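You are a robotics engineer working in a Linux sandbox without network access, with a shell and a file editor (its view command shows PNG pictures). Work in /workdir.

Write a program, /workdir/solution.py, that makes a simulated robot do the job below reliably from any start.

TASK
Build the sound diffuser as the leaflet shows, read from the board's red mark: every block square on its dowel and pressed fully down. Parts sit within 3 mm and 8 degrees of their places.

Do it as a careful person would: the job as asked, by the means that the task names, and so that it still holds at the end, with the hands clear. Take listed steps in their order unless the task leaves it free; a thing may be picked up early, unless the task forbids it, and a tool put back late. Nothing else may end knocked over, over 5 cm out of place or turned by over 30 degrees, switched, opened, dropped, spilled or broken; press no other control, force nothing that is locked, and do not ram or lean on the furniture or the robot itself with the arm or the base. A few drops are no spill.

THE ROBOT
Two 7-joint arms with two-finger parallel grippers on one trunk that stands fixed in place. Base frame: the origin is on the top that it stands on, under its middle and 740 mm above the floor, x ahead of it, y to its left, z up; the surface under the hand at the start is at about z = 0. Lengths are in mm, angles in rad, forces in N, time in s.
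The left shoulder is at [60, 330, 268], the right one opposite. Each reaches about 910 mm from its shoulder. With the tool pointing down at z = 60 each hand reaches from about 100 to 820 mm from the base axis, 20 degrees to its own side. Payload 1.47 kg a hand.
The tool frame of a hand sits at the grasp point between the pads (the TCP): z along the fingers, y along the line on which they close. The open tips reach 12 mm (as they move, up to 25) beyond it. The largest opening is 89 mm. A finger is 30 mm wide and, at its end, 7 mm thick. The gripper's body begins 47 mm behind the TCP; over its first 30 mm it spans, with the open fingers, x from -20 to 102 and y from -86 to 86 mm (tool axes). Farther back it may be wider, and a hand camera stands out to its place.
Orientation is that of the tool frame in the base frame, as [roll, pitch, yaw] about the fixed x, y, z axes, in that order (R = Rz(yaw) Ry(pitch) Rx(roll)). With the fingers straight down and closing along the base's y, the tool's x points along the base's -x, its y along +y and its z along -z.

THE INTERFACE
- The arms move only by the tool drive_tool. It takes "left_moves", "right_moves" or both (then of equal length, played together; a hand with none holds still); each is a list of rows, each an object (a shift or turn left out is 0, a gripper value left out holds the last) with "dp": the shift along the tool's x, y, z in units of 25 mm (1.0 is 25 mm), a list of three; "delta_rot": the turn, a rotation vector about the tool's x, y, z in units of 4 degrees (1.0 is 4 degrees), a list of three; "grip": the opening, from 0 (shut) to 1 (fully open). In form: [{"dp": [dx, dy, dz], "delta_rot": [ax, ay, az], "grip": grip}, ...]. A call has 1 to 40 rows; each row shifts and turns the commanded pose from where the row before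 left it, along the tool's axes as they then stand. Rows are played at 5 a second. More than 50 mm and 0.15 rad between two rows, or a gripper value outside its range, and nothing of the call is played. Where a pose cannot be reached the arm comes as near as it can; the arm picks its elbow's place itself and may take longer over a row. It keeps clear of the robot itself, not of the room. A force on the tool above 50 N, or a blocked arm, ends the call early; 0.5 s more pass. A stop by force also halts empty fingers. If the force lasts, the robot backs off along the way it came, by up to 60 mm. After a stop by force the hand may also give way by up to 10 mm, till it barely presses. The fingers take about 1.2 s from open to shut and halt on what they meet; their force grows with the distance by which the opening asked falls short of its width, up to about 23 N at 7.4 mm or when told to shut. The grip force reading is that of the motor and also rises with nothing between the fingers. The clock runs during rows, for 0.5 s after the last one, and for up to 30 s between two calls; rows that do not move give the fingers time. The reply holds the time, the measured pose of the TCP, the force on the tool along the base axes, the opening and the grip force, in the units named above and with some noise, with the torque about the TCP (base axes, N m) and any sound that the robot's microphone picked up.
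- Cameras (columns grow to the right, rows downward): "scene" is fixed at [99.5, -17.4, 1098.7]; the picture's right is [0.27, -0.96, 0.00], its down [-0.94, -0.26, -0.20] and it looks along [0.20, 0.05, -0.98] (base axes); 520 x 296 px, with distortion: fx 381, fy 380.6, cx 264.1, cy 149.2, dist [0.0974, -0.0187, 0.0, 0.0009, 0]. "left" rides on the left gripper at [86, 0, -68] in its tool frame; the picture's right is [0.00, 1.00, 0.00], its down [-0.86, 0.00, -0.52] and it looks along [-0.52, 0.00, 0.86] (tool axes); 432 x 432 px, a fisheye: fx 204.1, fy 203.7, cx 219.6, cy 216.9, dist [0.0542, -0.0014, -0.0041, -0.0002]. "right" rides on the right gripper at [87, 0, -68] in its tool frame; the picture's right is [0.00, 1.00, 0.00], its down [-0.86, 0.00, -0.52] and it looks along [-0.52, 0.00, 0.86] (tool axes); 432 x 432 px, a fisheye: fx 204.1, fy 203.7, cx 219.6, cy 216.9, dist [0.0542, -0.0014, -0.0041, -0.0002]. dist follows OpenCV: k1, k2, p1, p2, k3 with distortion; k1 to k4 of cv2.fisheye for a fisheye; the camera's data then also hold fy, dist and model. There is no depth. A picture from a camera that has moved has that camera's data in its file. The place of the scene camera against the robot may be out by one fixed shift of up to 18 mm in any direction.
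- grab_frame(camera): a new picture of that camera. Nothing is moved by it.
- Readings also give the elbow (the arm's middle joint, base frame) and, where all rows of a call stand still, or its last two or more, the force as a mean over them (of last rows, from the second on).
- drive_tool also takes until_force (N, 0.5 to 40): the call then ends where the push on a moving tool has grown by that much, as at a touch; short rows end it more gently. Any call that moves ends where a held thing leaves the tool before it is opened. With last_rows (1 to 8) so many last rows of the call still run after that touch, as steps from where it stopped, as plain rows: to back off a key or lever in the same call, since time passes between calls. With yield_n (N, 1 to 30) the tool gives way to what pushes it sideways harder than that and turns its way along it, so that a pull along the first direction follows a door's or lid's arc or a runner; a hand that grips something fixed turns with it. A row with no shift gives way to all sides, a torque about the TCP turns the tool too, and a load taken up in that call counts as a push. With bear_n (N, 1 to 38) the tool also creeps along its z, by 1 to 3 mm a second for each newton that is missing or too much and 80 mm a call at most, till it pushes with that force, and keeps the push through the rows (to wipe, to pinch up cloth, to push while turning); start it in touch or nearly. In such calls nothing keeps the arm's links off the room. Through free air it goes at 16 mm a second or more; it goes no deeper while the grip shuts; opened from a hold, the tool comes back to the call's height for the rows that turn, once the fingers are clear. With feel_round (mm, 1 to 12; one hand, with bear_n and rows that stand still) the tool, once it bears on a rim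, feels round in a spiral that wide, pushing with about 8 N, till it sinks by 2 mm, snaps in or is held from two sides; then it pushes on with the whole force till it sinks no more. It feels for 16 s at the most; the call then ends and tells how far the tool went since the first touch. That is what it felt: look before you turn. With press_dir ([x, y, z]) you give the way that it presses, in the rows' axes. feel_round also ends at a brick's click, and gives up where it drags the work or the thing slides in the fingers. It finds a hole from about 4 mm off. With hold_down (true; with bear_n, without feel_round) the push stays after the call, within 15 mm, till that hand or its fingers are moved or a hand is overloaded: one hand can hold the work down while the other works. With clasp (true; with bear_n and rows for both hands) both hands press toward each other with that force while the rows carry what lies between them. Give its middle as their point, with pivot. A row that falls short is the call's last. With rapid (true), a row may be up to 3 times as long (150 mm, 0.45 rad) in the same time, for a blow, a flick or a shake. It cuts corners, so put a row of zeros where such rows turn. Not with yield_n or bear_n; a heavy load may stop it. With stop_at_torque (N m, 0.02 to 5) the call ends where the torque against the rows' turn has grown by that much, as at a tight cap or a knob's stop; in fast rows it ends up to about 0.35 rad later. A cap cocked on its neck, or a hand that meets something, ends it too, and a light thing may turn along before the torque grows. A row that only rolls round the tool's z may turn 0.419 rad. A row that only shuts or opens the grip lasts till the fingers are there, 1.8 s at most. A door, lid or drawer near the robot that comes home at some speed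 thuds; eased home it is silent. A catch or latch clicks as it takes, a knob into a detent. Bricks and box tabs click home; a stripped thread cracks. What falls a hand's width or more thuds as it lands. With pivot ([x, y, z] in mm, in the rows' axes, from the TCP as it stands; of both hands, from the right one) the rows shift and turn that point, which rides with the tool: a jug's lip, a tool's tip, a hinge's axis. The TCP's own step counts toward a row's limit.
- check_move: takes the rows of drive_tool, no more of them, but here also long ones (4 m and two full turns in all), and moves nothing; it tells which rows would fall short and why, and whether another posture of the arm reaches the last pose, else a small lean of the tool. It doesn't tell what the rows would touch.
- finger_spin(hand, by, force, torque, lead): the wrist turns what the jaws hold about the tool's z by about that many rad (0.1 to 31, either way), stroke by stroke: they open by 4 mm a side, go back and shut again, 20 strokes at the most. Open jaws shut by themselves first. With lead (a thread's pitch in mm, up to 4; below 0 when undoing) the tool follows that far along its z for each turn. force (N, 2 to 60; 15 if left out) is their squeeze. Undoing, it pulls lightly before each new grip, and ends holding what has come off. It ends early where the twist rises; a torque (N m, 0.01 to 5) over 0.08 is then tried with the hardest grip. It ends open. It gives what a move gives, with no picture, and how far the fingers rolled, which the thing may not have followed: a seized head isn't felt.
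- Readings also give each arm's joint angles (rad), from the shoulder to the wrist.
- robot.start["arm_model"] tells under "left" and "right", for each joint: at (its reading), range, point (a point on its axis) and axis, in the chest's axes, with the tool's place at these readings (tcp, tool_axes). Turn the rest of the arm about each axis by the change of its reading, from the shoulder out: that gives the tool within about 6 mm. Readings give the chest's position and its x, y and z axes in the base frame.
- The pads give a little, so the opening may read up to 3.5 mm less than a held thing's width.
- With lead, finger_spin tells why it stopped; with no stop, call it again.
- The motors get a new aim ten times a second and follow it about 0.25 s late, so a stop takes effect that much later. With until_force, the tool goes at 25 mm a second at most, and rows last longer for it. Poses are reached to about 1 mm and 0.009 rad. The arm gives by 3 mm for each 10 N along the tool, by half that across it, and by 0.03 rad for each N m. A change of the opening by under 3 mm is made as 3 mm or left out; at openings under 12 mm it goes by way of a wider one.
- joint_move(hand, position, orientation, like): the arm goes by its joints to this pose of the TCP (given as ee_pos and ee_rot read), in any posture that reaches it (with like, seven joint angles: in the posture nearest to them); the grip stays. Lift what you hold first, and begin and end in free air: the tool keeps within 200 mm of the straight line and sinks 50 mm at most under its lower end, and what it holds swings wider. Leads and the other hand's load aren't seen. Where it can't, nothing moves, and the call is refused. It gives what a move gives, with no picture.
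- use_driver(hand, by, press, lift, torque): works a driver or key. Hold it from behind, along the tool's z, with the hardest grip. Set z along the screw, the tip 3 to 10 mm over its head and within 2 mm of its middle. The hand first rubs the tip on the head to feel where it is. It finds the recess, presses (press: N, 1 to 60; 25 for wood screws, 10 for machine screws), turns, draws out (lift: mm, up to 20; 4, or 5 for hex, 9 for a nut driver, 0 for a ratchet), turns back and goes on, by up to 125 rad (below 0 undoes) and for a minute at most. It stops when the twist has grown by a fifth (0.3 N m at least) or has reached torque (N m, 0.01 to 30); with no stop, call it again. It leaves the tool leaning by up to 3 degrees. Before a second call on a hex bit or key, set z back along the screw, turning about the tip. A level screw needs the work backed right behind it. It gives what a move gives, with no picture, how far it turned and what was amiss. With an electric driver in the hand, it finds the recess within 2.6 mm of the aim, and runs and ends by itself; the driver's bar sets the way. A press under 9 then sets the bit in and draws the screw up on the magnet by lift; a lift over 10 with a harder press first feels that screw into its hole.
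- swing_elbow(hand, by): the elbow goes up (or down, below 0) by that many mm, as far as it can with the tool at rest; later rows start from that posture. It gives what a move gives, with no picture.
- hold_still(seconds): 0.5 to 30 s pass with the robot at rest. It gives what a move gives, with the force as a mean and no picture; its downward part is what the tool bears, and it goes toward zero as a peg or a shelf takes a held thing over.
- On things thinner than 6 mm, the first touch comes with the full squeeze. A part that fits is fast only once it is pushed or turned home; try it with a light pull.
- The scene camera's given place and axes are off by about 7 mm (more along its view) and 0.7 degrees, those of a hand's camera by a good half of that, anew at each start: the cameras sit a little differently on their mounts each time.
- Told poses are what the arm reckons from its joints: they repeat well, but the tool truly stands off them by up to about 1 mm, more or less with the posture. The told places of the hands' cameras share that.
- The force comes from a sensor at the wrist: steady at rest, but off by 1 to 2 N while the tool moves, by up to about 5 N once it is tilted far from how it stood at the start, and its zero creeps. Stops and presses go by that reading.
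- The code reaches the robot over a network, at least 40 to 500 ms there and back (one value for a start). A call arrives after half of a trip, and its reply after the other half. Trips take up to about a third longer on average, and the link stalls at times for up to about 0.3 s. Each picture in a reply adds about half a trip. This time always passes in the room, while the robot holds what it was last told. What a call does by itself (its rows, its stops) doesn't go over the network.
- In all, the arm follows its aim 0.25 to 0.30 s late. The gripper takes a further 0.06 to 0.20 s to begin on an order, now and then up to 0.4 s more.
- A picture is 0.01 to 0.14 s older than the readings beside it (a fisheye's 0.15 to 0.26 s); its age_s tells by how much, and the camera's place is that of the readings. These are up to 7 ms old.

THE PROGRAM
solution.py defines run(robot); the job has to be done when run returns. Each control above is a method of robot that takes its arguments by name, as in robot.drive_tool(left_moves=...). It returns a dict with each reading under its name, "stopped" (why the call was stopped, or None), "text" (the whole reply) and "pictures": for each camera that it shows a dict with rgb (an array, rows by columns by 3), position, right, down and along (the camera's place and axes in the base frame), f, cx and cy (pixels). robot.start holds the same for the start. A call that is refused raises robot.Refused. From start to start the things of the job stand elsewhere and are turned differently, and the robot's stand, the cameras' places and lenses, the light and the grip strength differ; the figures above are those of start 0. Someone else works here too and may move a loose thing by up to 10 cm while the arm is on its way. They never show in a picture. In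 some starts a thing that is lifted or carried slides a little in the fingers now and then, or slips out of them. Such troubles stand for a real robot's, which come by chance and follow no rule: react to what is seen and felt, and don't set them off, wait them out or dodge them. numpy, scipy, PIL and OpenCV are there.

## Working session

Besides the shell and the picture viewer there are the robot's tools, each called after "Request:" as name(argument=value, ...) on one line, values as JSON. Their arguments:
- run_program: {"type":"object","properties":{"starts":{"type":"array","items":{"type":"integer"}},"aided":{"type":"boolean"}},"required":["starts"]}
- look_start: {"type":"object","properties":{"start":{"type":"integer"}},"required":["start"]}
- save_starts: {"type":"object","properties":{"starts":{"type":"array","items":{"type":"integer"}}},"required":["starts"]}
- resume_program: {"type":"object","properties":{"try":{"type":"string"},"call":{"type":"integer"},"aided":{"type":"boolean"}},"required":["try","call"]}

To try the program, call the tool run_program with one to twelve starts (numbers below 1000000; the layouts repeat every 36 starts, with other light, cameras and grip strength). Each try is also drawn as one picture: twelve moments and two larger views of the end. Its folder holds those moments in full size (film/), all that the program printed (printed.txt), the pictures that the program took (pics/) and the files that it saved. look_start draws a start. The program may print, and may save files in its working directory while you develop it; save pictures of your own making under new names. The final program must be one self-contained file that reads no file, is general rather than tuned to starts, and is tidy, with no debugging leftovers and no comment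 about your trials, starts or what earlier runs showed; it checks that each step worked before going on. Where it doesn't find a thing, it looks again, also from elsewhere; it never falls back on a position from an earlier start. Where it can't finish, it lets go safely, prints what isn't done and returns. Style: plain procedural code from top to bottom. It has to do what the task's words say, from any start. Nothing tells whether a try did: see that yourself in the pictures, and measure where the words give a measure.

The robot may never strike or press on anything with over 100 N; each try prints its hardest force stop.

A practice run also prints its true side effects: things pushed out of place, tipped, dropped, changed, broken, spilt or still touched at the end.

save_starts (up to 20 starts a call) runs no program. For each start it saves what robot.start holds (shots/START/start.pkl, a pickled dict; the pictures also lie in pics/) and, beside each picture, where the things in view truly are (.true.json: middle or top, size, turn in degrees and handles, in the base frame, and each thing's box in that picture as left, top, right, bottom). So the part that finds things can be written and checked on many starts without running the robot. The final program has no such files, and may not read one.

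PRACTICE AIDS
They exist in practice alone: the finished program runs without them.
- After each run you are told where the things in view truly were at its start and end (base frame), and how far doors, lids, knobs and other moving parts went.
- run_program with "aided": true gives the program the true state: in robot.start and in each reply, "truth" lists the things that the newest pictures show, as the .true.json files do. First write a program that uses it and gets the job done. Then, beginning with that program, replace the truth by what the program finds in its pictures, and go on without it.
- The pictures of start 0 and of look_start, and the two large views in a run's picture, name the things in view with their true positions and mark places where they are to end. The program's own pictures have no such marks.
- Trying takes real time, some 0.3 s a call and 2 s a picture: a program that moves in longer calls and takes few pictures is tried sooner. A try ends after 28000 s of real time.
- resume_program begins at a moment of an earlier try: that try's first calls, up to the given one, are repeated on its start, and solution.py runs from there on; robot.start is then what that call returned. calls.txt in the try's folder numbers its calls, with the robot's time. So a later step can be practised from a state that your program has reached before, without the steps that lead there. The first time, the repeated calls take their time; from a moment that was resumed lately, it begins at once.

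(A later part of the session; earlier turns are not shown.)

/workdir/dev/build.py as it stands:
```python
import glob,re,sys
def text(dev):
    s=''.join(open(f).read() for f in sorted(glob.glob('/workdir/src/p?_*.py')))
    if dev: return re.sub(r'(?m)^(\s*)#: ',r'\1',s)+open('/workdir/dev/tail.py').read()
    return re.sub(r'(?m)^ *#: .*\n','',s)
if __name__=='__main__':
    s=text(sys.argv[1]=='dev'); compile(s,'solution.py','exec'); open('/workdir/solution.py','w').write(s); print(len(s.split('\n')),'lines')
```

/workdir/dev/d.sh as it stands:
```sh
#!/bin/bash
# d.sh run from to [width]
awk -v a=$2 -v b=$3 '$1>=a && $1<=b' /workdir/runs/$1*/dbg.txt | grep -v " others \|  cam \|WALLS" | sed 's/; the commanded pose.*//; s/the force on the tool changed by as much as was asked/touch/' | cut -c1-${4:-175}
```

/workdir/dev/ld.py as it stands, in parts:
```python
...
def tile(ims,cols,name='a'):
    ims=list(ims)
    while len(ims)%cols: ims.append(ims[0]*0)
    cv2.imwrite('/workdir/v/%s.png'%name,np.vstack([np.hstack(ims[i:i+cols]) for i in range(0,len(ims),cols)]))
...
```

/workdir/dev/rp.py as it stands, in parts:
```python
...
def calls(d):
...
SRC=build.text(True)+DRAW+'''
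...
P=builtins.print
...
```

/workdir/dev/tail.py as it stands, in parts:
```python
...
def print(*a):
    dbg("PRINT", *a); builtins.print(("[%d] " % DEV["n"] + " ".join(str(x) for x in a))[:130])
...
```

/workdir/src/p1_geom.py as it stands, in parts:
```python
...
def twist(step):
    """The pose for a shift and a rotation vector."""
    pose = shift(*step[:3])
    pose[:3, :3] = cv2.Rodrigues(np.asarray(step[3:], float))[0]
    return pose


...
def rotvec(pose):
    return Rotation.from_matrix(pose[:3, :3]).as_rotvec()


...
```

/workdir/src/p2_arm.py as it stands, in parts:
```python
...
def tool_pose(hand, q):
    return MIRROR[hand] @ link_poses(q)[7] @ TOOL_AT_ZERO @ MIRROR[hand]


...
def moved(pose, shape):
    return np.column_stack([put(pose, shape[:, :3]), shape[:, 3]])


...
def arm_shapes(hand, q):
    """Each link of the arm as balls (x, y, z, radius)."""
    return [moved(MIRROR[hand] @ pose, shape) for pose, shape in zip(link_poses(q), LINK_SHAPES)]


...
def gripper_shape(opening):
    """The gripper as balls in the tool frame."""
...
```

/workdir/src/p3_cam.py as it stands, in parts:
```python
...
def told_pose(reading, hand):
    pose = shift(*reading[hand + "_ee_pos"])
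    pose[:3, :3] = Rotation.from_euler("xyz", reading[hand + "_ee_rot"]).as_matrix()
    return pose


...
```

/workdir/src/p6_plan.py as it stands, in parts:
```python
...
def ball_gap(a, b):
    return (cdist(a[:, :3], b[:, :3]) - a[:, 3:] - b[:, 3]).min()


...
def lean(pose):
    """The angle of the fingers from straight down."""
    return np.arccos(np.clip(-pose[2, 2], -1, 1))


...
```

```bash
cd /workdir/dev && cat > q6.py <<'E'
from rp import *
exec(SRC)
for s in (38,48,59,41,63):
    C=calls('018_start%d'%s); last=None; seen=set()
    for i,(n,kw,r) in enumerate(C):
        if n=='check_move' and 'short' in r['text']:
            h='left' if 'left_moves' in kw else 'right'
            P(s,i,len(kw[h+'_moves']),r['text'][:330] if len(seen)<1 else r['text'][:170]); seen.add(i)
        if n=='joint_move' and isinstance(r,str) and str(kw) not in seen:
            seen.add(str(kw))
            h=kw['hand']; a=np.array(last[h+'_joint angles']); b=np.array(kw['like'])
            way=np.array([tool_pose(h,q)[:3,3] for q in np.linspace(a,b,21)])
            g=[]
            for q in np.linspace(a,b,21):
                L=arm_shapes(h,q); G=moved(tool_pose(h,q),gripper_shape(37)); g.append([ball_gap(G,l) for l in L[:6]])
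            P(s,i,a,b,'\n  stray',norm(way-np.linspace(way[0],way[-1],21),axis=1).max(),way[[0,10,20]].round().tolist(),np.min(g,0), [round(np.degrees(lean(tool_pose(h,q)))) for q in np.linspace(a,b,5)])
        if isinstance(r,dict) and 'left_ee_pos' in r: last=r
E
python3 q6.py
```

```text
38 172 [ 1.42 -0.64 -0.52  2.67  2.79 -1.08 -1.72] [ 0.89 -0.54 -0.26  2.63  1.39 -0.05 -1.47] 
  stray 73.03834012239129 [[195.0, -246.0, 184.0], [402.0, -208.0, 236.0], [472.0, -128.0, 317.0]] [ 75.96  57.35 100.49 166.14  91.68  39.27] [0, 24, 43, 55, 60]
38 174 [ 1.42 -0.64 -0.52  2.67  2.79 -1.08 -1.72] [ 0.4  -0.52 -0.26  2.61  1.39 -0.05 -0.69] 
  stray 65.70423344863411 [[195.0, -246.0, 184.0], [424.0, -295.0, 236.0], [524.0, -348.0, 317.0]] [ 76.    57.54 100.66 166.37  91.92  39.27] [0, 23, 43, 55, 59]
38 176 [ 1.42 -0.64 -0.52  2.67  2.79 -1.08 -1.72] [ 0.39 -0.52 -0.26  2.61  1.39 -0.05 -0.99] 
  stray 65.72338767074028 [[195.0, -246.0, 184.0], [424.0, -295.0, 236.0], [524.0, -348.0, 317.0]] [ 76.    57.54 100.66 166.37  91.92  39.27] [0, 23, 43, 55, 59]
38 178 [ 1.42 -0.64 -0.52  2.67  2.79 -1.08 -1.72] [ 0.4  -0.52 -0.26  2.61  1.39 -0.05 -0.5 ] 
  stray 65.68750485516586 [[195.0, -246.0, 184.0], [424.0, -294.0, 236.0], [524.0, -347.0, 317.0]] [ 76.    57.54 100.66 166.37  91.92  39.27] [0, 23, 43, 55, 59]
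38 180 [ 1.42 -0.64 -0.52  2.67  2.79 -1.08 -1.72] [ 0.4  -0.52 -0.26  2.61  1.39 -0.05 -0.8 ] 
  stray 65.7130288747176 [[195.0, -246.0, 184.0], [424.0, -295.0, 236.0], [524.0, -348.0, 317.0]] [ 76.    57.54 100.66 166.37  91.92  39.27] [0, 23, 43, 55, 59]
38 182 [ 1.42 -0.64 -0.52  2.67  2.79 -1.08 -1.72] [ 0.4  -0.52 -0.26  2.61  1.39 -0.05 -0.31] 
  stray 65.66971105007575 [[195.0, -246.0, 184.0], [424.0, -294.0, 236.0], [524.0, -347.0, 317.0]] [ 76.    57.54 100.66 166.37  91.92  39.27] [0, 23, 43, 55, 59]
38 184 [ 1.42 -0.64 -0.52  2.67  2.79 -1.08 -1.72] [ 0.4  -0.52 -0.26  2.61  1.39 -0.05 -0.61] 
  stray 65.69812356420144 [[195.0, -246.0, 184.0], [424.0, -295.0, 236.0], [524.0, -347.0, 317.0]] [ 76.    57.54 100.66 166.37  91.92  39.27] [0, 23, 43, 55, 59]
48 362 [ 0.92 -0.51 -0.09  2.65  2.84 -0.96  1.45] [ 0.94 -0.29 -0.07  2.43  1.36  0.11  0.47] 
  stray 99.54733442496651 [[227.0, 248.0, 186.0], [421.0, 141.0, 257.0], [428.0, -34.0, 314.0]] [ 93.91  69.42  88.13 180.28 105.28  38.97] [12, 32, 47, 56, 56]
48 364 [ 0.92 -0.51 -0.09  2.65  2.84 -0.96  1.45] [ 0.31 -0.5  -0.04  2.63  1.47  0.13  0.9 ] 
  stray 65.49822678732475 [[226.0, 249.0, 186.0], [432.0, 264.0, 245.0], [510.0, 246.0, 305.0]] [ 93.24  68.99  87.65 180.21 105.4   39.04] [12, 31, 47, 56, 58]
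48 366 [ 0.92 -0.51 -0.09  2.65  2.84 -0.96  1.45] [ 0.28 -0.54 -0.05  2.66  1.51  0.11  1.15] 
  stray 61.95955549071904 [[226.0, 249.0, 186.0], [425.0, 274.0, 241.0], [504.0, 271.0, 303.0]] [ 93.24  68.99  87.65 180.21 105.4   39.15] [12, 30, 46, 56, 59]
48 368 [ 0.92 -0.51 -0.09  2.65  2.84 -0.96  1.45] [ 1.05 -0.47 -0.15  2.56  1.61  0.03  0.51] 
  stray 80.85273504879824 [[226.0, 249.0, 186.0], [388.0, 155.0, 242.0], [400.0, 3.0, 319.0]] [ 93.24  68.99  87.65 180.21 105.4   38.97] [12, 29, 44, 55, 60]
48 370 [ 0.92 -0.51 -0.09  2.65  2.84 -0.96  1.45] [0.88 0.16 0.06 1.82 1.45 0.15 1.66] 
  stray 111.8683264906302 [[226.0, 249.0, 186.0], [467.0, 57.0, 300.0], [495.0, -193.0, 386.0]] [ 93.24  68.99  87.65 180.21 105.4   39.45] [12, 34, 52, 63, 66]
48 372 [ 0.92 -0.51 -0.09  2.65  2.84 -0.96  1.45] [ 1.05  0.12 -0.14  1.89  1.4   0.1  -0.34] 
  stray 107.7007512859973 [[226.0, 249.0, 186.0], [467.0, 76.0, 292.0], [504.0, -165.0, 379.0]] [ 93.24  68.99  87.65 180.21 105.4   38.93] [12, 33, 50, 61, 64]
48 374 [ 0.92 -0.51 -0.09  2.65  2.84 -0.96  1.45] [ 0.92  0.23 -0.04  1.67  1.52  0.26  1.46] 
  stray 115.6603283246491 [[226.0, 249.0, 186.0], [484.0, 36.0, 313.0], [515.0, -217.0, 416.0]] [ 93.24  68.99  87.65 180.21 105.4   39.45] [12, 34, 54, 67, 70]
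59 718 [ 0.56 -0.47  0.08  2.4   0.57  0.12 -0.14] [ 0.87 -0.61  0.    2.33  1.09 -1.11 -0.26] 
  stray 65.52988847763142 [[487.0, 45.0, 451.0], [479.0, 117.0, 612.0], [415.0, 256.0, 676.0]] [409.42 322.14 287.98 248.29  93.63  44.68] [63, 81, 95, 106, 110]
41 165 16 right hand would fall short: row 9, 10, 11, 12, 13, 14, 15, 16 (row 9: the arm would meet the robot's body; short by 4.0 mm and 0.0 rad; another posture of the arm reaches the last pose)
41 168 16 right hand would fall short: row 10, 11, 12, 13, 14, 15, 16 (row 10: the arm would meet the robot's body; short by 9.0 mm and 0.0 rad; no clear posture reaches the last p
41 171 16 right hand would fall short: row 9, 10, 11, 12, 13, 14, 15, 16 (row 9: the arm would meet the robot's body; short by 4.0 mm and 0.0 rad; another posture of the arm reache
41 175 16 right hand would fall short: row 10, 11, 12, 13, 14, 15, 16 (row 10: the arm would meet the robot's body; short by 3.0 mm and 0.0 rad; no clear posture reaches the last p
41 179 16 right hand would fall short: row 10, 11, 12, 13, 14, 15, 16 (row 10: the arm would meet the robot's body; short by 7.0 mm and 0.0 rad; no clear posture reaches the last p
41 182 16 right hand would fall short: row 9, 10, 11, 12, 13, 14, 15, 16 (row 9: the arm would meet the robot's body; short by 4.0 mm and 0.0 rad; another posture of the arm reache
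41 186 16 right hand would fall short: row 10, 11, 12, 13, 14, 15, 16 (row 10: the arm would meet the robot's body; short by 4.0 mm and 0.0 rad; no clear posture reaches the last p
41 190 16 right hand would fall short: row 10, 11, 12, 13, 14, 15, 16 (row 10: the arm would meet the robot's body; short by 9.0 mm and 0.0 rad; no clear posture reaches the last p
41 193 16 right hand would fall short: row 9, 10, 11, 12, 13, 14, 15, 16 (row 9: the arm would meet the robot's body; short by 4.0 mm and 0.0 rad; another posture of the arm reache
41 197 16 right hand would fall short: row 10, 11, 12, 13, 14, 15, 16 (row 10: the arm would meet the robot's body; short by 3.0 mm and 0.0 rad; no clear posture reaches the last p
41 201 16 right hand would fall short: row 9, 10, 11, 12, 13, 14, 15, 16 (row 9: the arm would meet the robot's body; short by 3.0 mm and 0.0 rad; another posture of the arm reache
41 204 16 right hand would fall short: row 10, 11, 12, 13, 14, 15, 16 (row 10: the arm would meet the robot's body; short by 8.0 mm and 0.0 rad; no clear posture reaches the last p
63 150 16 right hand would fall short: row 9, 10, 11, 12, 13, 14, 15, 16 (row 9: the arm would meet the robot's body; short by 5.0 mm and 0.0 rad; no clear posture reaches the last pose from here; it does with the tool turned by [0.244, -0.017, -0.105] rad about the base axes)
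63 152 16 right hand would fall short: row 9, 10, 11, 12, 13, 14, 15, 16 (row 9: the arm would meet the robot's body; short by 5.0 mm and 0.0 rad; no clear posture reaches the last
63 154 16 right hand would fall short: row 10, 11, 12, 13, 14, 15, 16 (row 10: the arm would meet the robot's body; short by 9.0 mm and 0.0 rad; no clear posture reaches the last p
63 156 16 right hand would fall short: row 9, 10, 11, 12, 13, 14, 15, 16 (row 9: the arm would meet the robot's body; short by 3.0 mm and 0.0 rad; no clear posture reaches the last
63 158 16 right hand would fall short: row 10, 11, 12, 13, 14, 15, 16 (row 10: the arm would meet the robot's body; short by 9.0 mm and 0.0 rad; no clear posture reaches the last p
63 161 16 right hand would fall short: row 10, 11, 12, 13, 14, 15, 16 (row 10: the arm would meet the robot's body; short by 8.0 mm and 0.0 rad; no clear posture reaches the last p
63 169 16 left hand would fall short: row 10, 11, 12, 13, 14, 15, 16 (row 10: the arm would meet the robot's body; short by 5.0 mm and 0.0 rad; no clear posture reaches the last po
63 175 16 right hand would fall short: row 10, 11, 12, 13, 14, 15, 16 (row 10: the arm would meet the robot's body; short by 9.0 mm and 0.0 rad; no clear posture reaches the last p
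63 178 16 right hand would fall short: row 10, 11, 12, 13, 14, 15, 16 (row 10: the arm would meet the robot's body; short by 9.0 mm and 0.0 rad; no clear posture reaches the last p
63 180 16 right hand would fall short: row 9, 10, 11, 12, 13, 14, 15, 16 (row 9: the arm would meet the robot's body; short by 5.0 mm and 0.0 rad; no clear posture reaches the last
63 182 16 right hand would fall short: row 9, 10, 11, 12, 13, 14, 15, 16 (row 9: the arm would meet the robot's body; short by 5.0 mm and 0.0 rad; no clear posture reaches the last
63 184 16 right hand would fall short: row 9, 10, 11, 12, 13, 14, 15, 16 (row 9: the arm would meet the robot's body; short by 3.0 mm and 0.0 rad; no clear posture reaches the last
```

```bash
cd /workdir && for s in 36 37 39 48 55 59; do grep -B2 "where it was" runs/018_start$s/dbg.txt | grep -v "^--" | python3 -c "
import sys,re
for l in sys.stdin:
    if ' others' in l: print('   ',[w for w in l.split()[4:] if int(w.split(':')[1].split('/')[0])<30])
    elif 'refit' in l: print($s,l.strip()[:150])
"; done; cat runs/018*/dbg.txt | grep " refit" | sed 's/.*cert//' | awk '{print $2,$3}' | sort | head -24 | tr '\n' ' '
```

```text
36 100 p24 173s refit beige [288.00 -98.79] d [-0.98 -0.02] -0.97 cert 0.00 (0.07 54) true None
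    ['be152:7/54', 'br187:2/36']
36 169 p41 285s refit beige [437.30 353.30] d [-0.62 0.73] -0.08 cert 0.30 (0.89 54) true [-1.37 1.01 0.29]
    ['br170:14/55']
36 250 p60 424s refit beige [168.47 303.25] d [0.92 0.51] 0.35 cert 0.31 (0.83 53) true [-0.47 0.11 0.33]
    ['br583:14/61', 'br443:6/64']
37 113 p26 214s refit beige [211.39 -265.43] d [-0.54 -0.01] -0.11 cert 0.17 (0.80 54) true [0.05 0.58 -0.01]
    ['te161:0/64', 'br256:10/83']
39 297 p61 488s refit teal [79.50 235.50] d [0.02 0.01] 0.06 cert 0.59 (1.00 47) true [0.68 0.52 0.13]
    ['br441:15/60', 'br596:14/47']
39 338 p73 546s refit teal [79.25 236.24] d [-0.23 0.58] 0.18 cert 0.54 (1.00 27) true [-0.03 0.75 0.56]
    ['br421:2/48', 'br579:0/55', 'gr326:5/35']
48 104 p28 167s refit beige [332.16 -297.29] d [-1.40 -0.14] 0.55 cert 0.00 (0.06 54) true None
    ['be157:5/54']
48 193 p54 317s refit beige [334.58 -230.77] d [-0.37 -0.01] -0.10 cert 0.33 (0.89 54) true [-0.17 0.86 0.00]
    ['be170:10/69']
48 235 p66 378s refit beige [334.82 -230.46] d [-0.37 -0.18] -0.14 cert 0.32 (0.87 54) true [-0.03 0.49 0.00]
    ['be167:14/69']
55 62 p18 98s refit beige [448.37 36.40] d [-0.38 0.67] -3.12 cert 0.00 (0.11 54) true None
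    ['be140:11/54']
55 540 p117 914s refit brown [174.73 -54.58] d [-0.32 0.02] -0.25 cert 0.52 (0.95 76) true [-0.35 0.54 -0.00]
    ['gr138:13/86']
59 265 p54 436s refit teal [123.48 138.86] d [-0.40 -0.45] -0.05 cert 0.68 (1.00 64) true [-1.36 0.32 0.80]
    ['gr156:12/70']
(0.06 54) (0.07 54) (0.11 54) (0.61 54) (0.63 54) (0.63 54) (0.65 54) (0.69 54) (0.69 54) (0.70 54) (0.72 54) (0.72 54) (0.74 54) (0.74 54) (0.74 54) (0.76 54) (0.76 54) (0.78 54) (0.78 54) (0.78 54) (0.78 54) (0.78 54) (0.78 54) (0.79 76) 
```

```bash
cd /workdir && dev/d.sh 018_start55 135 139 200; dev/d.sh 018_start55 442 444 200; dev/d.sh 018_start55 774 776 200;  dev/d.sh 018_start55 849 851 200; dev/d.sh 018_start59 442 444 200;  dev/d.sh 018_start59 652 654 200; echo; dev/d.sh 018_start55 955 974 200 | grep -v refit
```

```text
135 p35 212s refit beige [284.93 -273.10] d [-0.23 0.05] -0.02 cert 0.09 (0.63 54) true [-0.09 0.09 -0.00]
136 p35 214s move left [284.93 -273.10 34.27] err [0.17 0.10 0.33] [-0.09 0.39 -0.00] F (0.30 0.10 0.20) False
137 p35 216s closed 36.70 (0.20 0.30 0.60)
138 p35 218s move left [285.30 -272.80 40.60] err [-0.20 0.40 -0.20] [-0.00 0.00 -0.00] F (0.10 0.10 -0.30) False
139 p35 220s   text: stopped in row 8 (left hand): the held thing left the tool
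139 p35 220s move left [285.10 -272.40 184.68] err [-0.40 0.10 -43.18] [-0.11 -0.02 0.00] F (0.00 0.30 -0.10) True
139 p35 220s PRINT Setback: the left hand stopped on its way up
442 p95 751s closed 36.70 (0.00 0.00 0.50)
443 p95 753s move left [213.80 -162.80 90.10] err [0.10 0.00 0.00] [0.00 0.00 0.00] F (0.00 0.20 -0.50) False
444 p95 755s   text: stopped in row 8 (left hand): the held thing left the tool
444 p95 755s move left [213.90 -162.80 234.14] err [0.20 0.10 -42.34] [-0.17 -0.00 -0.00] F (-0.20 0.30 0.20) True
444 p95 755s PRINT Setback: the left hand stopped on its way up
774 p164 1306s closed 36.70 (0.40 0.40 0.00)
775 p164 1308s move left [365.70 -113.30 114.60] err [-0.10 -0.10 0.40] [0.00 -0.00 -0.00] F (0.20 0.20 -0.50) False
776 p164 1311s   text: heard: thud | stopped in row 10 (left hand): the held thing left the tool
776 p164 1311s move left [365.60 -113.40 258.66] err [-0.10 -0.30 0.94] [0.00 -0.00 0.06] F (0.20 0.80 -0.30) True
776 p164 1311s PRINT Setback: the left hand stopped on its way up
849 p183 1441s closed 37.10 (0.30 1.00 0.60)
850 p183 1442s move left [293.40 -141.30 39.00] err [-0.10 -0.10 0.70] [-0.11 0.03 0.00] F (0.20 0.50 -0.90) False
851 p183 1444s   text: stopped in row 7 (left hand): the held thing left the tool
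851 p183 1444s move left [293.30 -141.40 182.32] err [1.20 0.70 -50.52] [0.11 -0.03 -0.00] F (0.40 0.90 -0.10) True
851 p183 1444s PRINT Setback: the left hand stopped on its way up
442 p91 721s closed 37.20 (-0.10 0.30 0.30)
443 p91 723s move right [469.00 -237.40 89.90] err [-0.60 0.00 -0.70] [-0.00 0.00 -0.00] F (-0.20 0.30 -1.10) False
444 p91 725s   text: stopped in row 6 (right hand): the held thing left the tool
444 p91 725s move right [468.40 -237.40 233.96] err [0.30 0.50 -71.46] [0.02 -0.11 0.00] F (0.20 0.30 -0.40) True
444 p91 725s PRINT Setback: the right hand stopped on its way up
652 p133 1046s closed 36.90 (-0.10 0.30 1.00)
653 p133 1048s move left [187.60 251.80 117.60] err [0.60 -0.20 -0.20] [0.00 -0.00 -0.00] F (-0.40 -0.10 -0.40) False
654 p133 1049s   text: stopped in row 5 (left hand): the held thing left the tool
654 p133 1049s move left [188.20 251.60 261.66] err [0.20 0.40 -75.16] [0.13 -0.10 0.09] F (-0.50 -0.20 0.50) True
654 p133 1049s PRINT Setback: the left hand stopped on its way up

955 p206 1639s   text: every row is in reach
958 p207 1646s move right [259.47 -63.43 68.08] err [-0.27 0.03 0.22] [-0.07 -0.01 0.24] F (1.80 -1.50 -0.80) False
961 p208 1650s move right [258.98 -63.79 33.08] err [-0.18 0.39 -0.38] [-0.07 -0.01 -0.16] F (1.50 -1.70 -0.90) False
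962 p208 1651s closed 37.10 (1.30 -1.70 -0.40)
963 p208 1653s move right [258.70 -63.40 38.80] err [-0.10 -0.30 -0.50] [0.15 0.03 0.04] F (1.60 -1.50 -1.60) False
964 p208 1655s move right [258.60 -63.70 181.61] err [-0.20 -0.20 -0.11] [0.24 0.04 -0.05] F (1.70 -1.60 -1.70) False
965 p208 1658s   text: the right forearm leant on something, up to 19 N | stops so far: 1 | stopped (right hand): the arm was blocked
965 p208 1658s travel right [318.41 -95.05 257.40] [0.39 0.44 0.02 1.65 0.47 2.18 0.44] dq 1.21 stopped (right hand): the arm was blocked
965 p208 1658s PRINT Setback: the right arm stopped on its way: stopped (right hand): the arm was blocked
967 p208 1661s   text: stops so far: 1
967 p208 1661s move right [271.60 -77.60 205.23] err [-0.20 0.30 0.17] [0.00 -0.00 0.00] F (1.30 -1.50 -1.70) False
968 p208 1664s   text: the right forearm leant on something, up to 29 N | stops so far: 1
968 p208 1664s travel right [315.87 -87.62 257.85] [0.66 0.61 0.03 1.37 0.11 2.38 0.13] dq 0.04 None
970 p209 1665s grip d [0.14 0.38 0.28] [0.01 -0.65 -0.21] cert 0.61 (0.98 62) False
971 p209 1673s   text: stops so far: 1 | stopped in row 13 (right hand): touch
971 p209 1673s move right [315.21 -87.40 104.22] err [-0.01 -0.50 4.68] [-0.10 0.19 0.26] F (1.20 -2.00 0.00) True
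972 p209 1674s   text: stops so far: 1
973 p209 1676s   text: stops so far: 1
973 p209 1676s move right [315.10 -87.90 223.91] err [-0.10 -0.30 -0.11] [0.06 -0.10 0.00] F (1.30 -2.20 -0.40) False
974 p209 1679s   text: stops so far: 1
974 p209 1679s travel right [360.00 -330.00 380.00] [0.00 -0.58 0.00 2.13 0.00 1.59 0.00] dq 0.00 None
974 p209 1679s PRINT placed 19
```

```bash
cd /workdir && grep "PLAN\|FALLEN\|GUESS" runs/018_start55/dbg.txt | awk '$1>770' | cut -c1-170; dev/d.sh 018_start55 950 954; cat > dev/q7.py <<'E'
from rp import *
exec(SRC)
C=calls('018_start55')
for k in (965,968):
    r=C[k][2]; q=r['right_joint angles']; L=arm_shapes('right',q); G=moved(told_pose(r,'right'),gripper_shape(37))
    P(q,r['right_ee_pos'],np.degrees(lean(told_pose(r,'right'))),[round(ball_gap(G,l)) for l in L],[round((l[:,2]-l[:,3]).min()) for l in L],[l[-1,:3].round().tolist() for l in L])
im=cv2.imread('/workdir/runs/018_start55/film.png'); P(im.shape)
tile([C[k][2]['pictures']['right']['rgb'][...,::-1] for k in (957,960,970)],3)
E
cd dev; python3 q7.py
```

```text
821 p178 1384s GUESS grey [376.33 -51.88 20.34] [0.34 0.94 -0.03] 0.25
821 p178 1384s FALLEN 4 [380.37 -43.59 18.77] [-0.35 -0.94 -0.00] 0.54 -0.00 0.90 None
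821 p178 1384s FALLEN 4 [377.32 -49.50 18.61] [0.34 0.94 -0.00] 0.28 0.19 -0.01 None
821 p178 1384s PLAN grey [380.37 -43.59 18.77] left 0.88 [-0.00 14.27 -47.50] cost 0.76 to None [305.00 -95.00 18.50]
840 p181 1427s PLAN grey [304.61 -94.58 19.45] left 0.35 [-0.00 14.27 -47.50] cost 0.30 to None [305.00 -95.00 18.50]
899 p197 1527s GUESS grey [301.22 -112.65 19.06] [-0.24 -0.97 0.00] 0.50
899 p197 1527s FALLEN 4 [301.18 -112.62 18.73] [-0.24 -0.97 0.01] 0.64 0.05 0.65 None
899 p197 1527s FALLEN 4 [301.19 -112.62 18.73] [-0.24 -0.97 0.01] 0.63 0.05 0.65 None
899 p197 1527s PLAN grey [301.18 -112.62 18.73] left 0.33 [14.27 0.00 47.50] cost 0.42 to None [305.00 -95.00 18.50]
916 p200 1562s PLAN grey [304.34 -95.07 20.06] left 0.22 [14.27 0.00 47.50] cost 0.51 to None [305.00 -95.00 18.50]
933 p203 1595s PLAN grey [305.55 -94.44 20.11] left 0.16 [14.27 0.00 47.50] cost 0.27 to None [305.00 -95.00 18.50]
949 p206 1627s PLAN grey [304.97 -94.54 20.00] right 20.35 [13.41 0.00 54.90] cost 8.92 to None [305.00 -95.00 52.50]
950 p206 1630s travel left [447.37 274.15 285.43] [0.05 -0.30 0.09 2.18 -0.00 1.26 0.24] dq 0.00 None
951 p206 1633s travel left [269.01 545.21 380.00] [-0.80 -0.58 0.00 2.13 0.00 1.59 0.00] dq 0.03 None
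953 p206 1637s travel right [531.85 -333.36 510.30] [0.10 -0.48 0.02 2.03 -0.45 0.89 1.27] dq 0.04 None
954 p206 1639s travel right [259.66 -63.40 174.71] [1.18 -0.36 -0.04 2.57 -0.43 1.03 1.98] dq 0.05 None
[0.977, -0.426, -0.038, 2.602, -0.148, 0.969, 1.606] [271.5, -77.3, 179.3] 6.07682688906271 [224, 214, 234, 325, 177, 41, -64] [-38, 120, 220, 405, 472, 391, 299] [[60.0, -330.0, 168.0], [-2.0, -288.0, 268.0], [14.0, -398.0, 450.0], [81.0, -436.0, 555.0], [136.0, -231.0, 514.0], [257.0, -156.0, 431.0], [257.0, -67.0, 341.0]]
[0.635, 0.611, 0.065, 1.368, 0.11, 2.377, 0.15] [315.9, -86.6, 258.5] 69.90117889456195 [290, 273, 218, 196, 85, 40, -64] [-38, 120, 220, 387, 433, 366, 272] [[60.0, -330.0, 168.0], [16.0, -270.0, 268.0], [152.0, -262.0, 432.0], [275.0, -260.0, 475.0], [384.0, -73.0, 475.0], [525.0, -25.0, 406.0], [442.0, -2.0, 314.0]]
(1000, 1280, 3)
```

View /workdir/v/a.png

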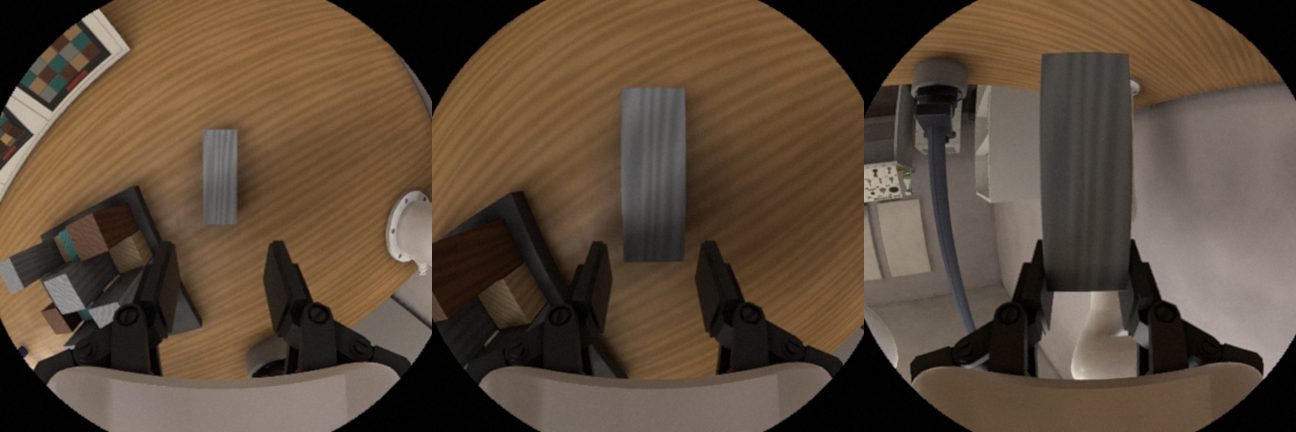

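View /workdir/runs/018_start55/film.png

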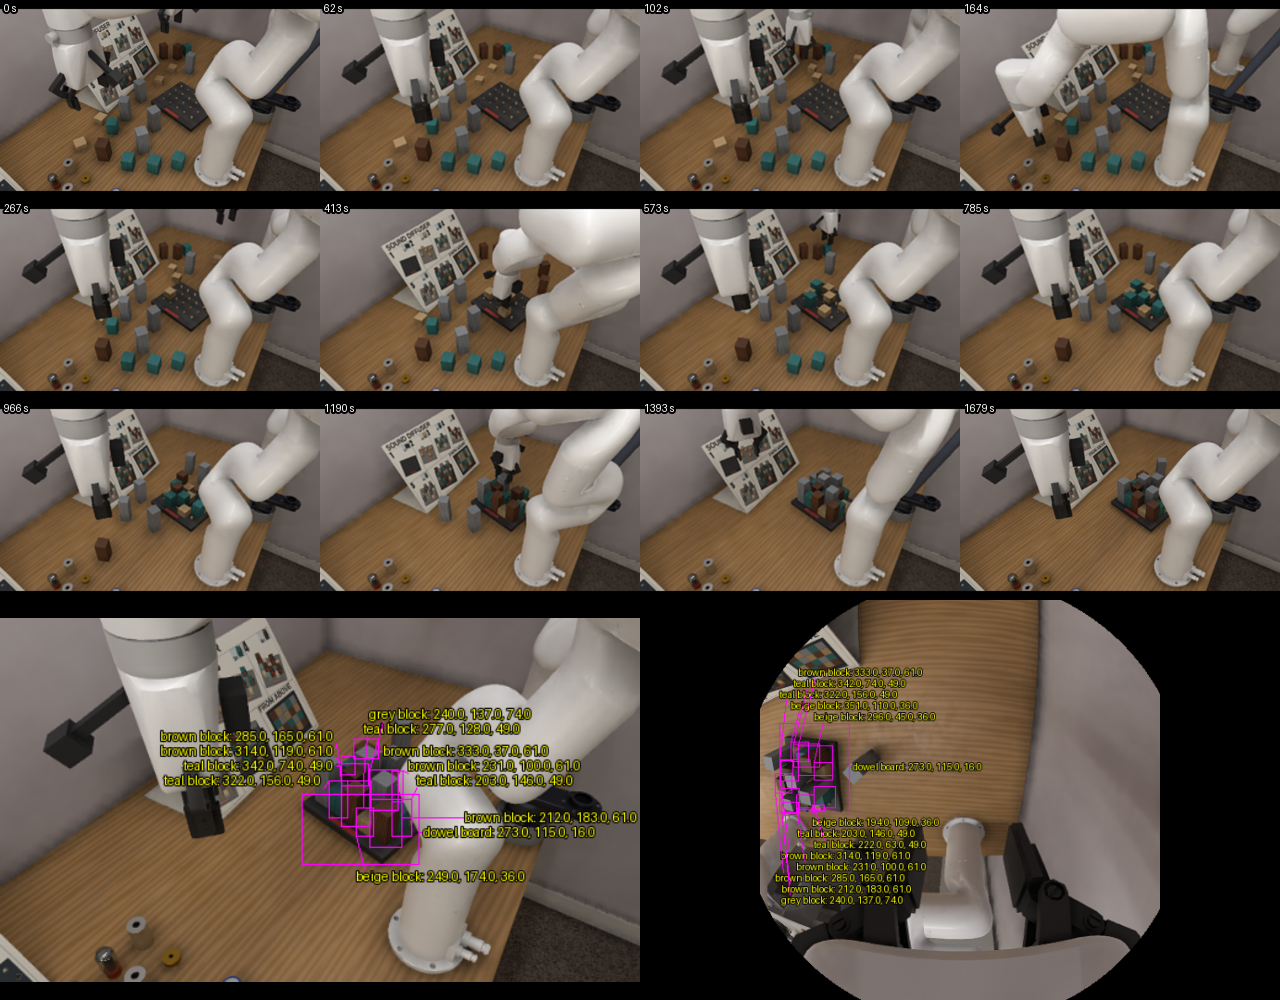

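```bash
cd /workdir && cat > dev/q7.py <<'E'
from rp import *
exec(SRC)
C=calls('018_start55')
for k in (964,965,967,968):
    r=C[k][2]; P(k,r['clock'],r['right_joint angles'],r['right_elbow'],r['left_joint angles'],r['right_contact_force'])
P(C[965][2]['text'][-400:])
E
cd dev; python3 q7.py; grep -c "leant" ../runs/018*/dbg.txt | grep -v ":0"
```

```text
964 1655.3 [1.112, -0.377, 0.026, 2.571, -0.393, 1.042, 1.953] [33.2, -381.9, 560.2] [-0.77, -0.579, -0.017, 2.128, -0.01, 1.593, 0.016] [1.7, -1.6, -1.7]
965 1657.8 [0.977, -0.426, -0.038, 2.602, -0.148, 0.969, 1.606] [20.9, -392.1, 557.1] [-0.77, -0.579, -0.017, 2.128, -0.01, 1.593, 0.016] [1.5, -1.7, -1.6]
967 1661.0 [0.974, -0.463, -0.031, 2.552, -0.14, 1.054, 1.593] [14.1, -400.0, 554.0] [-0.77, -0.579, -0.017, 2.128, -0.01, 1.593, 0.016] [1.3, -1.5, -1.7]
968 1664.2 [0.635, 0.611, 0.065, 1.368, 0.11, 2.377, 0.15] [228.0, -202.1, 478.0] [-0.77, -0.579, -0.017, 2.128, -0.01, 1.593, 0.016] [1.3, -2.4, -1.1]
ight_opening: 37.1
right_finger_force: 26.9
right_joint angles: [0.977, -0.426, -0.038, 2.602, -0.148, 0.969, 1.606]
right_elbow: [20.9, -392.1, 557.1]
the right forearm leant on something, up to 19 N
chest position: [0.0, 0.0, 267.8]
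chest axes: [[1.0, 0.0, 0.0], [0.0, 1.0, 0.0], [0.0, 0.0, 1.0]]
stops so far: 1
stopped (right hand): the arm was blocked; the commanded pose is now the measured one
../runs/018_start55/dbg.txt:2
```

```bash
cd /workdir && grep WALLS runs/018_start55/dbg.txt | awk '{print $5,$6}' | tr '\n' ';'; cat > dev/q7.py <<'E'
from rp import *
exec(SRC)
C=calls('018_start55')
def my(q): L=np.vstack(arm_shapes('right',q)); return round((L[:,1]-L[:,3]).min())
for a,b in ((964,965),(967,968)):
    qa=C[a][2]['right_joint angles']; P([my(q) for q in np.linspace(qa,C[b][1]['like'],11)],my(C[b][2]['right_joint angles']))
    way=np.array([tool_pose('right',q)[:3,3] for q in np.linspace(qa,C[b][1]['like'],7)]); P(way.round().tolist())
last=None; out=[]
for i,(n,kw,r) in enumerate(C):
    if isinstance(r,dict) and 'left_ee_pos' in r:
        if last and n=='joint_move' and kw['hand']=='right': out.append((min(my(q) for q in np.linspace(last['right_joint angles'],r['right_joint angles'],11)),i))
        else: out.append((my(r['right_joint angles']),i))
        last=r
P(sorted(out)[:14])
E
cd dev; python3 q7.py
```

```text
743.00 -503.00;751.00 -495.00;743.00 -491.00;743.00 -491.00;743.00 -491.00;743.00 -491.00;743.00 -491.00;743.00 -491.00;[-459, -441, -424, -409, -396, -386, -378, -378, -378, -378, -378] -481
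[[258.0, -64.0, 181.0], [272.0, -86.0, 181.0], [275.0, -100.0, 184.0], [276.0, -104.0, 193.0], [280.0, -101.0, 209.0], [294.0, -96.0, 231.0], [318.0, -95.0, 257.0]]
[-490, -464, -440, -416, -394, -378, -378, -378, -378, -378, -378] -378
[[271.0, -77.0, 205.0], [281.0, -83.0, 211.0], [288.0, -86.0, 218.0], [293.0, -87.0, 227.0], [298.0, -87.0, 236.0], [305.0, -87.0, 247.0], [316.0, -88.0, 258.0]]
[(-490, 967), (-490, 968), (-486, 10), (-486, 11), (-486, 13), (-482, 966), (-481, 965), (-476, 475), (-476, 476), (-476, 478), (-476, 479), (-476, 822), (-474, 954), (-471, 39)]
```

```bash
cd /workdir/dev && cat > q8.py <<'E'
from rp import *
exec(SRC)
R=[]
for d in sorted(glob.glob('/workdir/runs/%s_*'%sys.argv[1])):
    C=calls(d); last=None
    for i,(n,kw,r) in enumerate(C):
        if n=='joint_move' and isinstance(r,dict):
            h=kw['hand']; a=np.array(last[h+'_joint angles']); b=np.array(kw['like'])
            way=np.array([tool_pose(h,q)[:3,3] for q in np.linspace(a,b,11)])
            A,B=tool_pose(h,a),tool_pose(h,b)
            R.append([int(d.split('start')[1]),i,r['clock']-last['clock'],np.abs(b-a).max(),norm(np.diff(way,axis=0),axis=1).sum(),norm(rotvec(inv(A)@B)),np.degrees(np.arccos(np.clip(A[2,:3]@B[2,:3],-1,1))),abs(last[h+'_opening']-37)<2,C[i-1][0]=='joint_move' and C[i-1][1]['hand']==h,np.abs(b-r[h+'_joint angles']).max()])
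        if isinstance(r,dict) and 'left_ee_pos' in r: last=r
R=np.array(R,float); np.save('jm.npy',R)
M=R[R[:,8]>0]; P(len(R),len(M)); P(M[np.argsort(M[:,3])][::3,:8])
L=R[(R[:,7]>0)&(R[:,6]>5)]; P(L)
E
python3 q8.py 018
```

```text
1016 72
[[ 59.   561.     1.1    0.29  88.11   0.38  15.19   0.  ]
 [ 63.   171.     1.7    0.49 367.46   1.08  20.75   0.  ]
 [ 59.   722.     1.7    0.63  88.79   1.06  53.65   1.  ]
 [ 36.   375.     2.6    0.68 318.82   0.25   0.44   0.  ]
 [ 47.   598.     2.     0.73 320.42   0.39   1.35   0.  ]
 [ 59.   119.     2.6    0.83 330.38   1.18   0.66   0.  ]
 [ 63.   177.     2.2    0.85 190.93   0.96  43.31   0.  ]
 [ 36.   293.     2.     0.86 368.66   0.93   0.11   0.  ]
 [ 39.   100.     1.8    0.89 313.67   1.18   0.61   0.  ]
 [ 48.   154.     1.7    0.9  515.64   0.45   0.34   0.  ]
 [ 37.   105.     2.2    0.91 357.     1.2    6.93   0.  ]
 [ 47.   282.     2.1    0.93 257.85   0.71  13.99   0.  ]
 [ 57.    75.     2.9    0.98 381.95   0.4    0.48   0.  ]
 [ 57.   307.     3.1    1.   407.85   0.4    1.83   0.  ]
 [ 55.   129.     2.3    1.03 277.64   0.3   13.16   0.  ]
 [ 55.   534.     2.8    1.04 419.12   0.32   0.37   0.  ]
 [ 48.   161.     2.3    1.12 325.9    0.34   0.53   0.  ]
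 [ 39.   365.     2.1    1.13 229.98   1.21  22.44   0.  ]
 [ 47.   434.     2.4    1.16 257.69   1.13  12.52   0.  ]
 [ 59.   696.     2.4    1.35 328.31   2.37  22.41   0.  ]
 [ 48.   351.     2.5    1.42 457.08   1.86  63.49   0.  ]
 [ 36.   303.     2.8    1.65 420.23   1.27  54.81   0.  ]
 [ 41.   178.     3.     1.9  226.97   2.99  85.5    0.  ]
 [ 41.   196.     3.5    2.42 108.68   2.6  129.07   0.  ]]
[[ 36.   314.     2.6    1.2  284.98   1.23  32.94   1.     0.     0.01]
 [ 36.   315.     2.8    0.92 556.03   0.68  32.78   1.     1.     0.  ]
 [ 55.   965.     2.5    1.51 130.31   1.66  90.13   1.     0.     1.21]
 [ 55.   968.     3.2    1.47  71.82   1.71  76.18   1.     0.     0.04]
 [ 57.   594.     2.6    1.35 218.54   1.52  28.21   1.     0.     0.05]
 [ 57.   595.     2.7    1.36 187.9    1.62  28.16   1.     1.     0.09]
 [ 59.   572.     2.3    0.54 315.27   0.67  23.92   1.     0.     0.01]
 [ 59.   573.     1.4    0.51 326.68   0.57  23.47   1.     1.     0.06]
 [ 59.   717.     2.2    1.22 400.73   1.44  81.69   1.     0.     0.01]
 [ 59.   720.     2.7    1.27 246.53   1.49  70.51   1.     0.     0.06]
 [ 59.   721.     1.7    0.63  96.56   0.93  40.4    1.     1.     0.03]
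 [ 59.   722.     1.7    0.63  88.79   1.06  53.65   1.     1.     0.  ]]
```

```bash
cd /workdir && cat > dev/e5.py <<'E'

def real_run(robot):
    h='right'; r=robot.start; a=np.array(r[h+'_joint angles'])
    b=np.array([0.39,0.44,0.02,1.65,0.47,2.18,0.44]) if a[4]<1 else np.array([0.36,-0.44,0,2.59,0,0.98,-1.22])
    def go(q):
        nonlocal r
        pose=tool_pose(h,q); t=r['clock']
        try: r=robot.joint_move(hand=h,position=pose[:3,3].tolist(),orientation=Rotation.from_matrix(pose[:3,:3]).as_euler('xyz').tolist(),like=q.tolist())
        except robot.Refused: return 'R'
        return '%.1f%s'%(r['clock']-t,'L' if 'leant' in r['text'] else '')
    for n in (12,6,4,3,2):
        Q=np.linspace(a,b,n+1)
        builtins.print(n,*[go(q) for q in Q[1:]],'|',*[go(q) for q in Q[::-1][1:]])
E
python3 dev/build.py dev && cat dev/e5.py >> solution.py
```

```text
1469 lines
```

Request:
resume_program(try="018_start38", call=171)

```text
start 38: the program ran to its end; ended at 412 s after 54 calls; force stops 0; side effects: df beige3 is still touched; picture: runs/019_start38/film.png
truly, at the start (base frame, mm): dowel board middle [343.0, -140.0, 16.0], turned -90.0 degrees; beige block middle [410.0, -300.0, 15.0], turned 13.0 degrees; beige block middle [484.0, -141.0, 15.0], turned 148.0 degrees; beige block middle [389.0, 253.0, 15.0], turned 101.0 degrees; beige block middle [196.0, -246.0, 15.0], turned 75.0 degrees; beige block middle [162.0, -103.0, 15.0], turned -154.0 degrees; teal block middle [393.0, 136.0, 28.0], turned -132.0 degrees; teal block middle [199.0, -449.0, 28.0], turned 118.0 degrees; teal block middle [194.0, -39.0, 28.0], turned 175.0 degrees; teal block middle [270.0, 54.0, 28.0], turned -116.0 degrees; teal block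 middle [275.0, 172.0, 28.0], turned 67.0 degrees; brown block middle [364.0, -409.0, 40.0], turned 167.0 degrees; brown block middle [161.0, 232.0, 40.0], turned 162.0 degrees; brown block middle [335.0, -317.0, 40.0], turned 141.0 degrees; brown block middle [119.0, -232.0, 40.0], turned -128.0 degrees; brown block middle [260.0, -425.0, 40.0], turned -5.0 degrees
truly, at the end (base frame, mm): dowel board middle [343.0, -140.0, 16.0], turned -90.0 degrees; beige block middle [291.0, -178.0, 36.0], turned 0.0 degrees; beige block middle [367.0, -140.0, 36.0], turned 90.0 degrees; beige block middle [405.0, -102.0, 36.0], turned 90.0 degrees; beige block middle [197.0, -247.0, 165.0], turned 75.0 degrees; beige block middle [329.0, -64.0, 36.0], turned 180.0 degrees; teal block middle [393.0, 136.0, 28.0], turned -132.0 degrees; teal block middle [199.0, -449.0, 28.0], turned 118.0 degrees; teal block middle [194.0, -39.0, 28.0], turned 175.0 degrees; teal block middle [270.0, 54.0, 28.0], turned -116.0 degrees; teal block middle [275.0, 172.0, 28.0], turned 67.0 degrees; brown block middle [364.0, -409.0, 40.0], turned 167.0 degrees; brown block middle [161.0, 232.0, 40.0], turned 162.0 degrees; brown block middle [335.0, -317.0, 40.0], turned 141.0 degrees; brown block middle [119.0, -232.0, 40.0], turned -128.0 degrees; brown block middle [260.0, -425.0, 40.0], turned -5.0 degrees
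12 1.5 1.5 1.4 1.5 1.5 1.4 1.5 1.4 1.5 1.4 1.5 1.5 | 1.4 1.5 1.5 1.4 1.5 1.5 1.4 1.5 1.4 1.5 1.4 1.5
6 1.7 1.7 1.7 1.8 1.7 1.7 | 1.7 1.7 1.7 1.7 1.9 1.7
4 1.9 R R R | R R 3.5 2.0
3 2.2 R R | R 2.5 2.2
2 R R | R 2.5
clock 411 real 51
```

```bash
cd /workdir/dev && cat > q9.py <<'E'
from rp import *
exec(SRC)
ang=lambda u,v: np.degrees(np.arccos(np.clip(u@v,-1,1)))
for d,ks in (('019_start38',list(range(25,31))+list(range(37,55))),('018_start55',(965,968)),('018_start59',(717,718,720,721,722)),('018_start48',(362,)),('018_start38',(172,))):
    C=calls(d); last=None
    for i,(n,kw,r) in enumerate(C):
        if i in ks:
            h=kw['hand']; a=np.array(last[h+'_joint angles']); b=np.array(kw['like'])
            T=np.array([tool_pose(h,q) for q in np.linspace(a,b,21)]); g=T[:,2,:3]; le=[np.degrees(lean(t)) for t in T]
            sl=[np.degrees(norm(rotvec(inv(T[0]@twist([0,0,0,*rotvec(inv(T[0])@T[-1])*k/20]))@T[k]))) for k in range(21)]
            P(d[-2:],i,'R  ' if isinstance(r,str) else '%.1f'%(r['clock']-last['clock']),'dq %.2f tilt %3.0f maxfromstart %3.0f near %3.0f slerpdev %3.0f lean %3.0f %3.0f %3.0f'%(np.abs(b-a).max(),ang(g[0],g[-1]),ang(g,g[0]).max(),np.minimum(ang(g,g[0]),ang(g,g[-1])).max(),max(sl),le[0],max(le),le[-1]),T[[0,10,20],2,3].round(),a[4:6],b[4:6])
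        if isinstance(r,dict) and 'left_ee_pos' in r: last=r
E
python3 q9.py
```

```text
38 25 1.7 dq 0.46 tilt  30 maxfromstart  30 near  14 slerpdev   1 lean   1  31  31 [184. 185. 205.] [ 2.78 -1.08] [ 2.32 -0.74]
38 26 1.7 dq 0.45 tilt  22 maxfromstart  22 near  11 slerpdev   2 lean  31  52  52 [205. 237. 272.] [ 2.31 -0.74] [ 1.86 -0.39]
38 27 1.7 dq 0.46 tilt  13 maxfromstart  13 near   7 slerpdev   2 lean  52  60  60 [272. 302. 319.] [ 1.85 -0.41] [ 1.39 -0.05]
38 28 1.8 dq 0.45 tilt  14 maxfromstart  14 near   7 slerpdev   2 lean  60  60  52 [319. 321. 306.] [ 1.38 -0.05] [0.93 0.29]
38 29 1.7 dq 0.47 tilt  22 maxfromstart  22 near  11 slerpdev   1 lean  51  51  30 [305. 278. 244.] [0.94 0.3 ] [0.46 0.64]
38 30 1.7 dq 0.46 tilt  29 maxfromstart  29 near  14 slerpdev   1 lean  30  30   1 [244. 211. 187.] [0.46 0.64] [0.   0.98]
38 37 1.9 dq 0.69 tilt  42 maxfromstart  42 near  21 slerpdev   3 lean   1  43  43 [184. 193. 237.] [ 2.78 -1.08] [ 2.09 -0.56]
38 38 R   dq 0.68 tilt  22 maxfromstart  22 near  12 slerpdev   4 lean  43  60  60 [237. 288. 319.] [ 2.08 -0.58] [ 1.39 -0.05]
38 39 R   dq 1.38 tilt  24 maxfromstart  24 near  22 slerpdev  16 lean  43  60  42 [237. 320. 278.] [ 2.08 -0.58] [0.7  0.47]
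38 40 R   dq 2.08 tilt  43 maxfromstart  43 near  27 slerpdev  34 lean  43  60   1 [237. 317. 187.] [ 2.08 -0.58] [0.   0.98]
38 41 R   dq 1.38 tilt  24 maxfromstart  24 near  22 slerpdev  16 lean  43  60  42 [237. 320. 278.] [ 2.08 -0.58] [0.7  0.47]
38 42 R   dq 0.68 tilt  22 maxfromstart  22 near  12 slerpdev   4 lean  43  60  60 [237. 288. 319.] [ 2.08 -0.58] [ 1.39 -0.05]
38 43 3.5 dq 0.03 tilt   0 maxfromstart   0 near   0 slerpdev   0 lean  43  43  43 [237. 237. 237.] [ 2.08 -0.58] [ 2.09 -0.56]
38 44 2.0 dq 0.71 tilt  42 maxfromstart  42 near  21 slerpdev   3 lean  42  42   0 [236. 193. 184.] [ 2.08 -0.58] [ 2.79 -1.08]
38 45 2.2 dq 0.92 tilt  52 maxfromstart  52 near  25 slerpdev   6 lean   1  52  52 [184. 205. 272.] [ 2.78 -1.08] [ 1.86 -0.39]
38 46 R   dq 0.92 tilt  20 maxfromstart  20 near  13 slerpdev   7 lean  52  60  52 [272. 319. 306.] [ 1.85 -0.4 ] [0.93 0.29]
38 47 R   dq 1.85 tilt  52 maxfromstart  52 near  30 slerpdev  26 lean  52  60   1 [272. 307. 187.] [ 1.85 -0.4 ] [0.   0.98]
38 48 R   dq 0.92 tilt  20 maxfromstart  20 near  13 slerpdev   7 lean  52  60  52 [272. 319. 306.] [ 1.85 -0.4 ] [0.93 0.29]
38 49 2.5 dq 0.01 tilt   0 maxfromstart   0 near   0 slerpdev   0 lean  52  52  52 [272. 272. 272.] [ 1.85 -0.4 ] [ 1.86 -0.39]
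38 50 2.2 dq 0.94 tilt  52 maxfromstart  52 near  25 slerpdev   6 lean  52  52   0 [271. 205. 184.] [ 1.85 -0.4 ] [ 2.79 -1.08]
38 51 R   dq 1.40 tilt  60 maxfromstart  60 near  31 slerpdev  15 lean   1  60  60 [184. 236. 319.] [ 2.79 -1.08] [ 1.39 -0.05]
38 52 R   dq 2.79 tilt   0 maxfromstart  59 near  59 slerpdev  59 lean   1  60   1 [184. 318. 187.] [ 2.79 -1.08] [0.   0.98]
38 53 R   dq 1.40 tilt  60 maxfromstart  60 near  31 slerpdev  15 lean   1  60  60 [184. 236. 319.] [ 2.79 -1.08] [ 1.39 -0.05]
38 54 2.5 dq 0.01 tilt   0 maxfromstart   0 near   0 slerpdev   0 lean   1   1   0 [184. 184. 184.] [ 2.79 -1.08] [ 2.79 -1.08]
55 965 2.5 dq 1.51 tilt  90 maxfromstart  90 near  52 slerpdev  26 lean  20  70  70 [181. 193. 257.] [-0.39  1.04] [0.47 2.18]
55 968 3.2 dq 1.47 tilt  76 maxfromstart  76 near  43 slerpdev  17 lean   6  70  70 [205. 227. 258.] [-0.14  1.05] [0.11 2.38]
59 717 2.2 dq 1.22 tilt  82 maxfromstart  82 near  39 slerpdev   5 lean  20  64  64 [181. 273. 451.] [0.05 1.34] [0.57 0.12]
59 718 R   dq 1.23 tilt  55 maxfromstart  55 near  28 slerpdev   7 lean  63 110 110 [451. 612. 676.] [0.57 0.12] [ 1.09 -1.11]
59 720 2.7 dq 1.27 tilt  71 maxfromstart  71 near  39 slerpdev  15 lean  63  63   8 [451. 331. 225.] [0.58 0.12] [0.2  1.19]
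59 721 1.7 dq 0.63 tilt  40 maxfromstart  40 near  20 slerpdev   4 lean   7  36  36 [225. 196. 195.] [0.18 1.18] [0.01 1.72]
59 722 1.7 dq 0.63 tilt  54 maxfromstart  54 near  27 slerpdev   4 lean  35  70  70 [194. 216. 258.] [-0.    1.72] [-0.18  2.26]
48 362 R   dq 1.48 tilt  53 maxfromstart  53 near  36 slerpdev   8 lean  12  57  56 [186. 257. 314.] [ 2.84 -0.96] [1.36 0.11]
38 172 R   dq 1.39 tilt  59 maxfromstart  59 near  31 slerpdev  15 lean   0  60  60 [184. 236. 317.] [ 2.79 -1.08] [ 1.39 -0.05]
```

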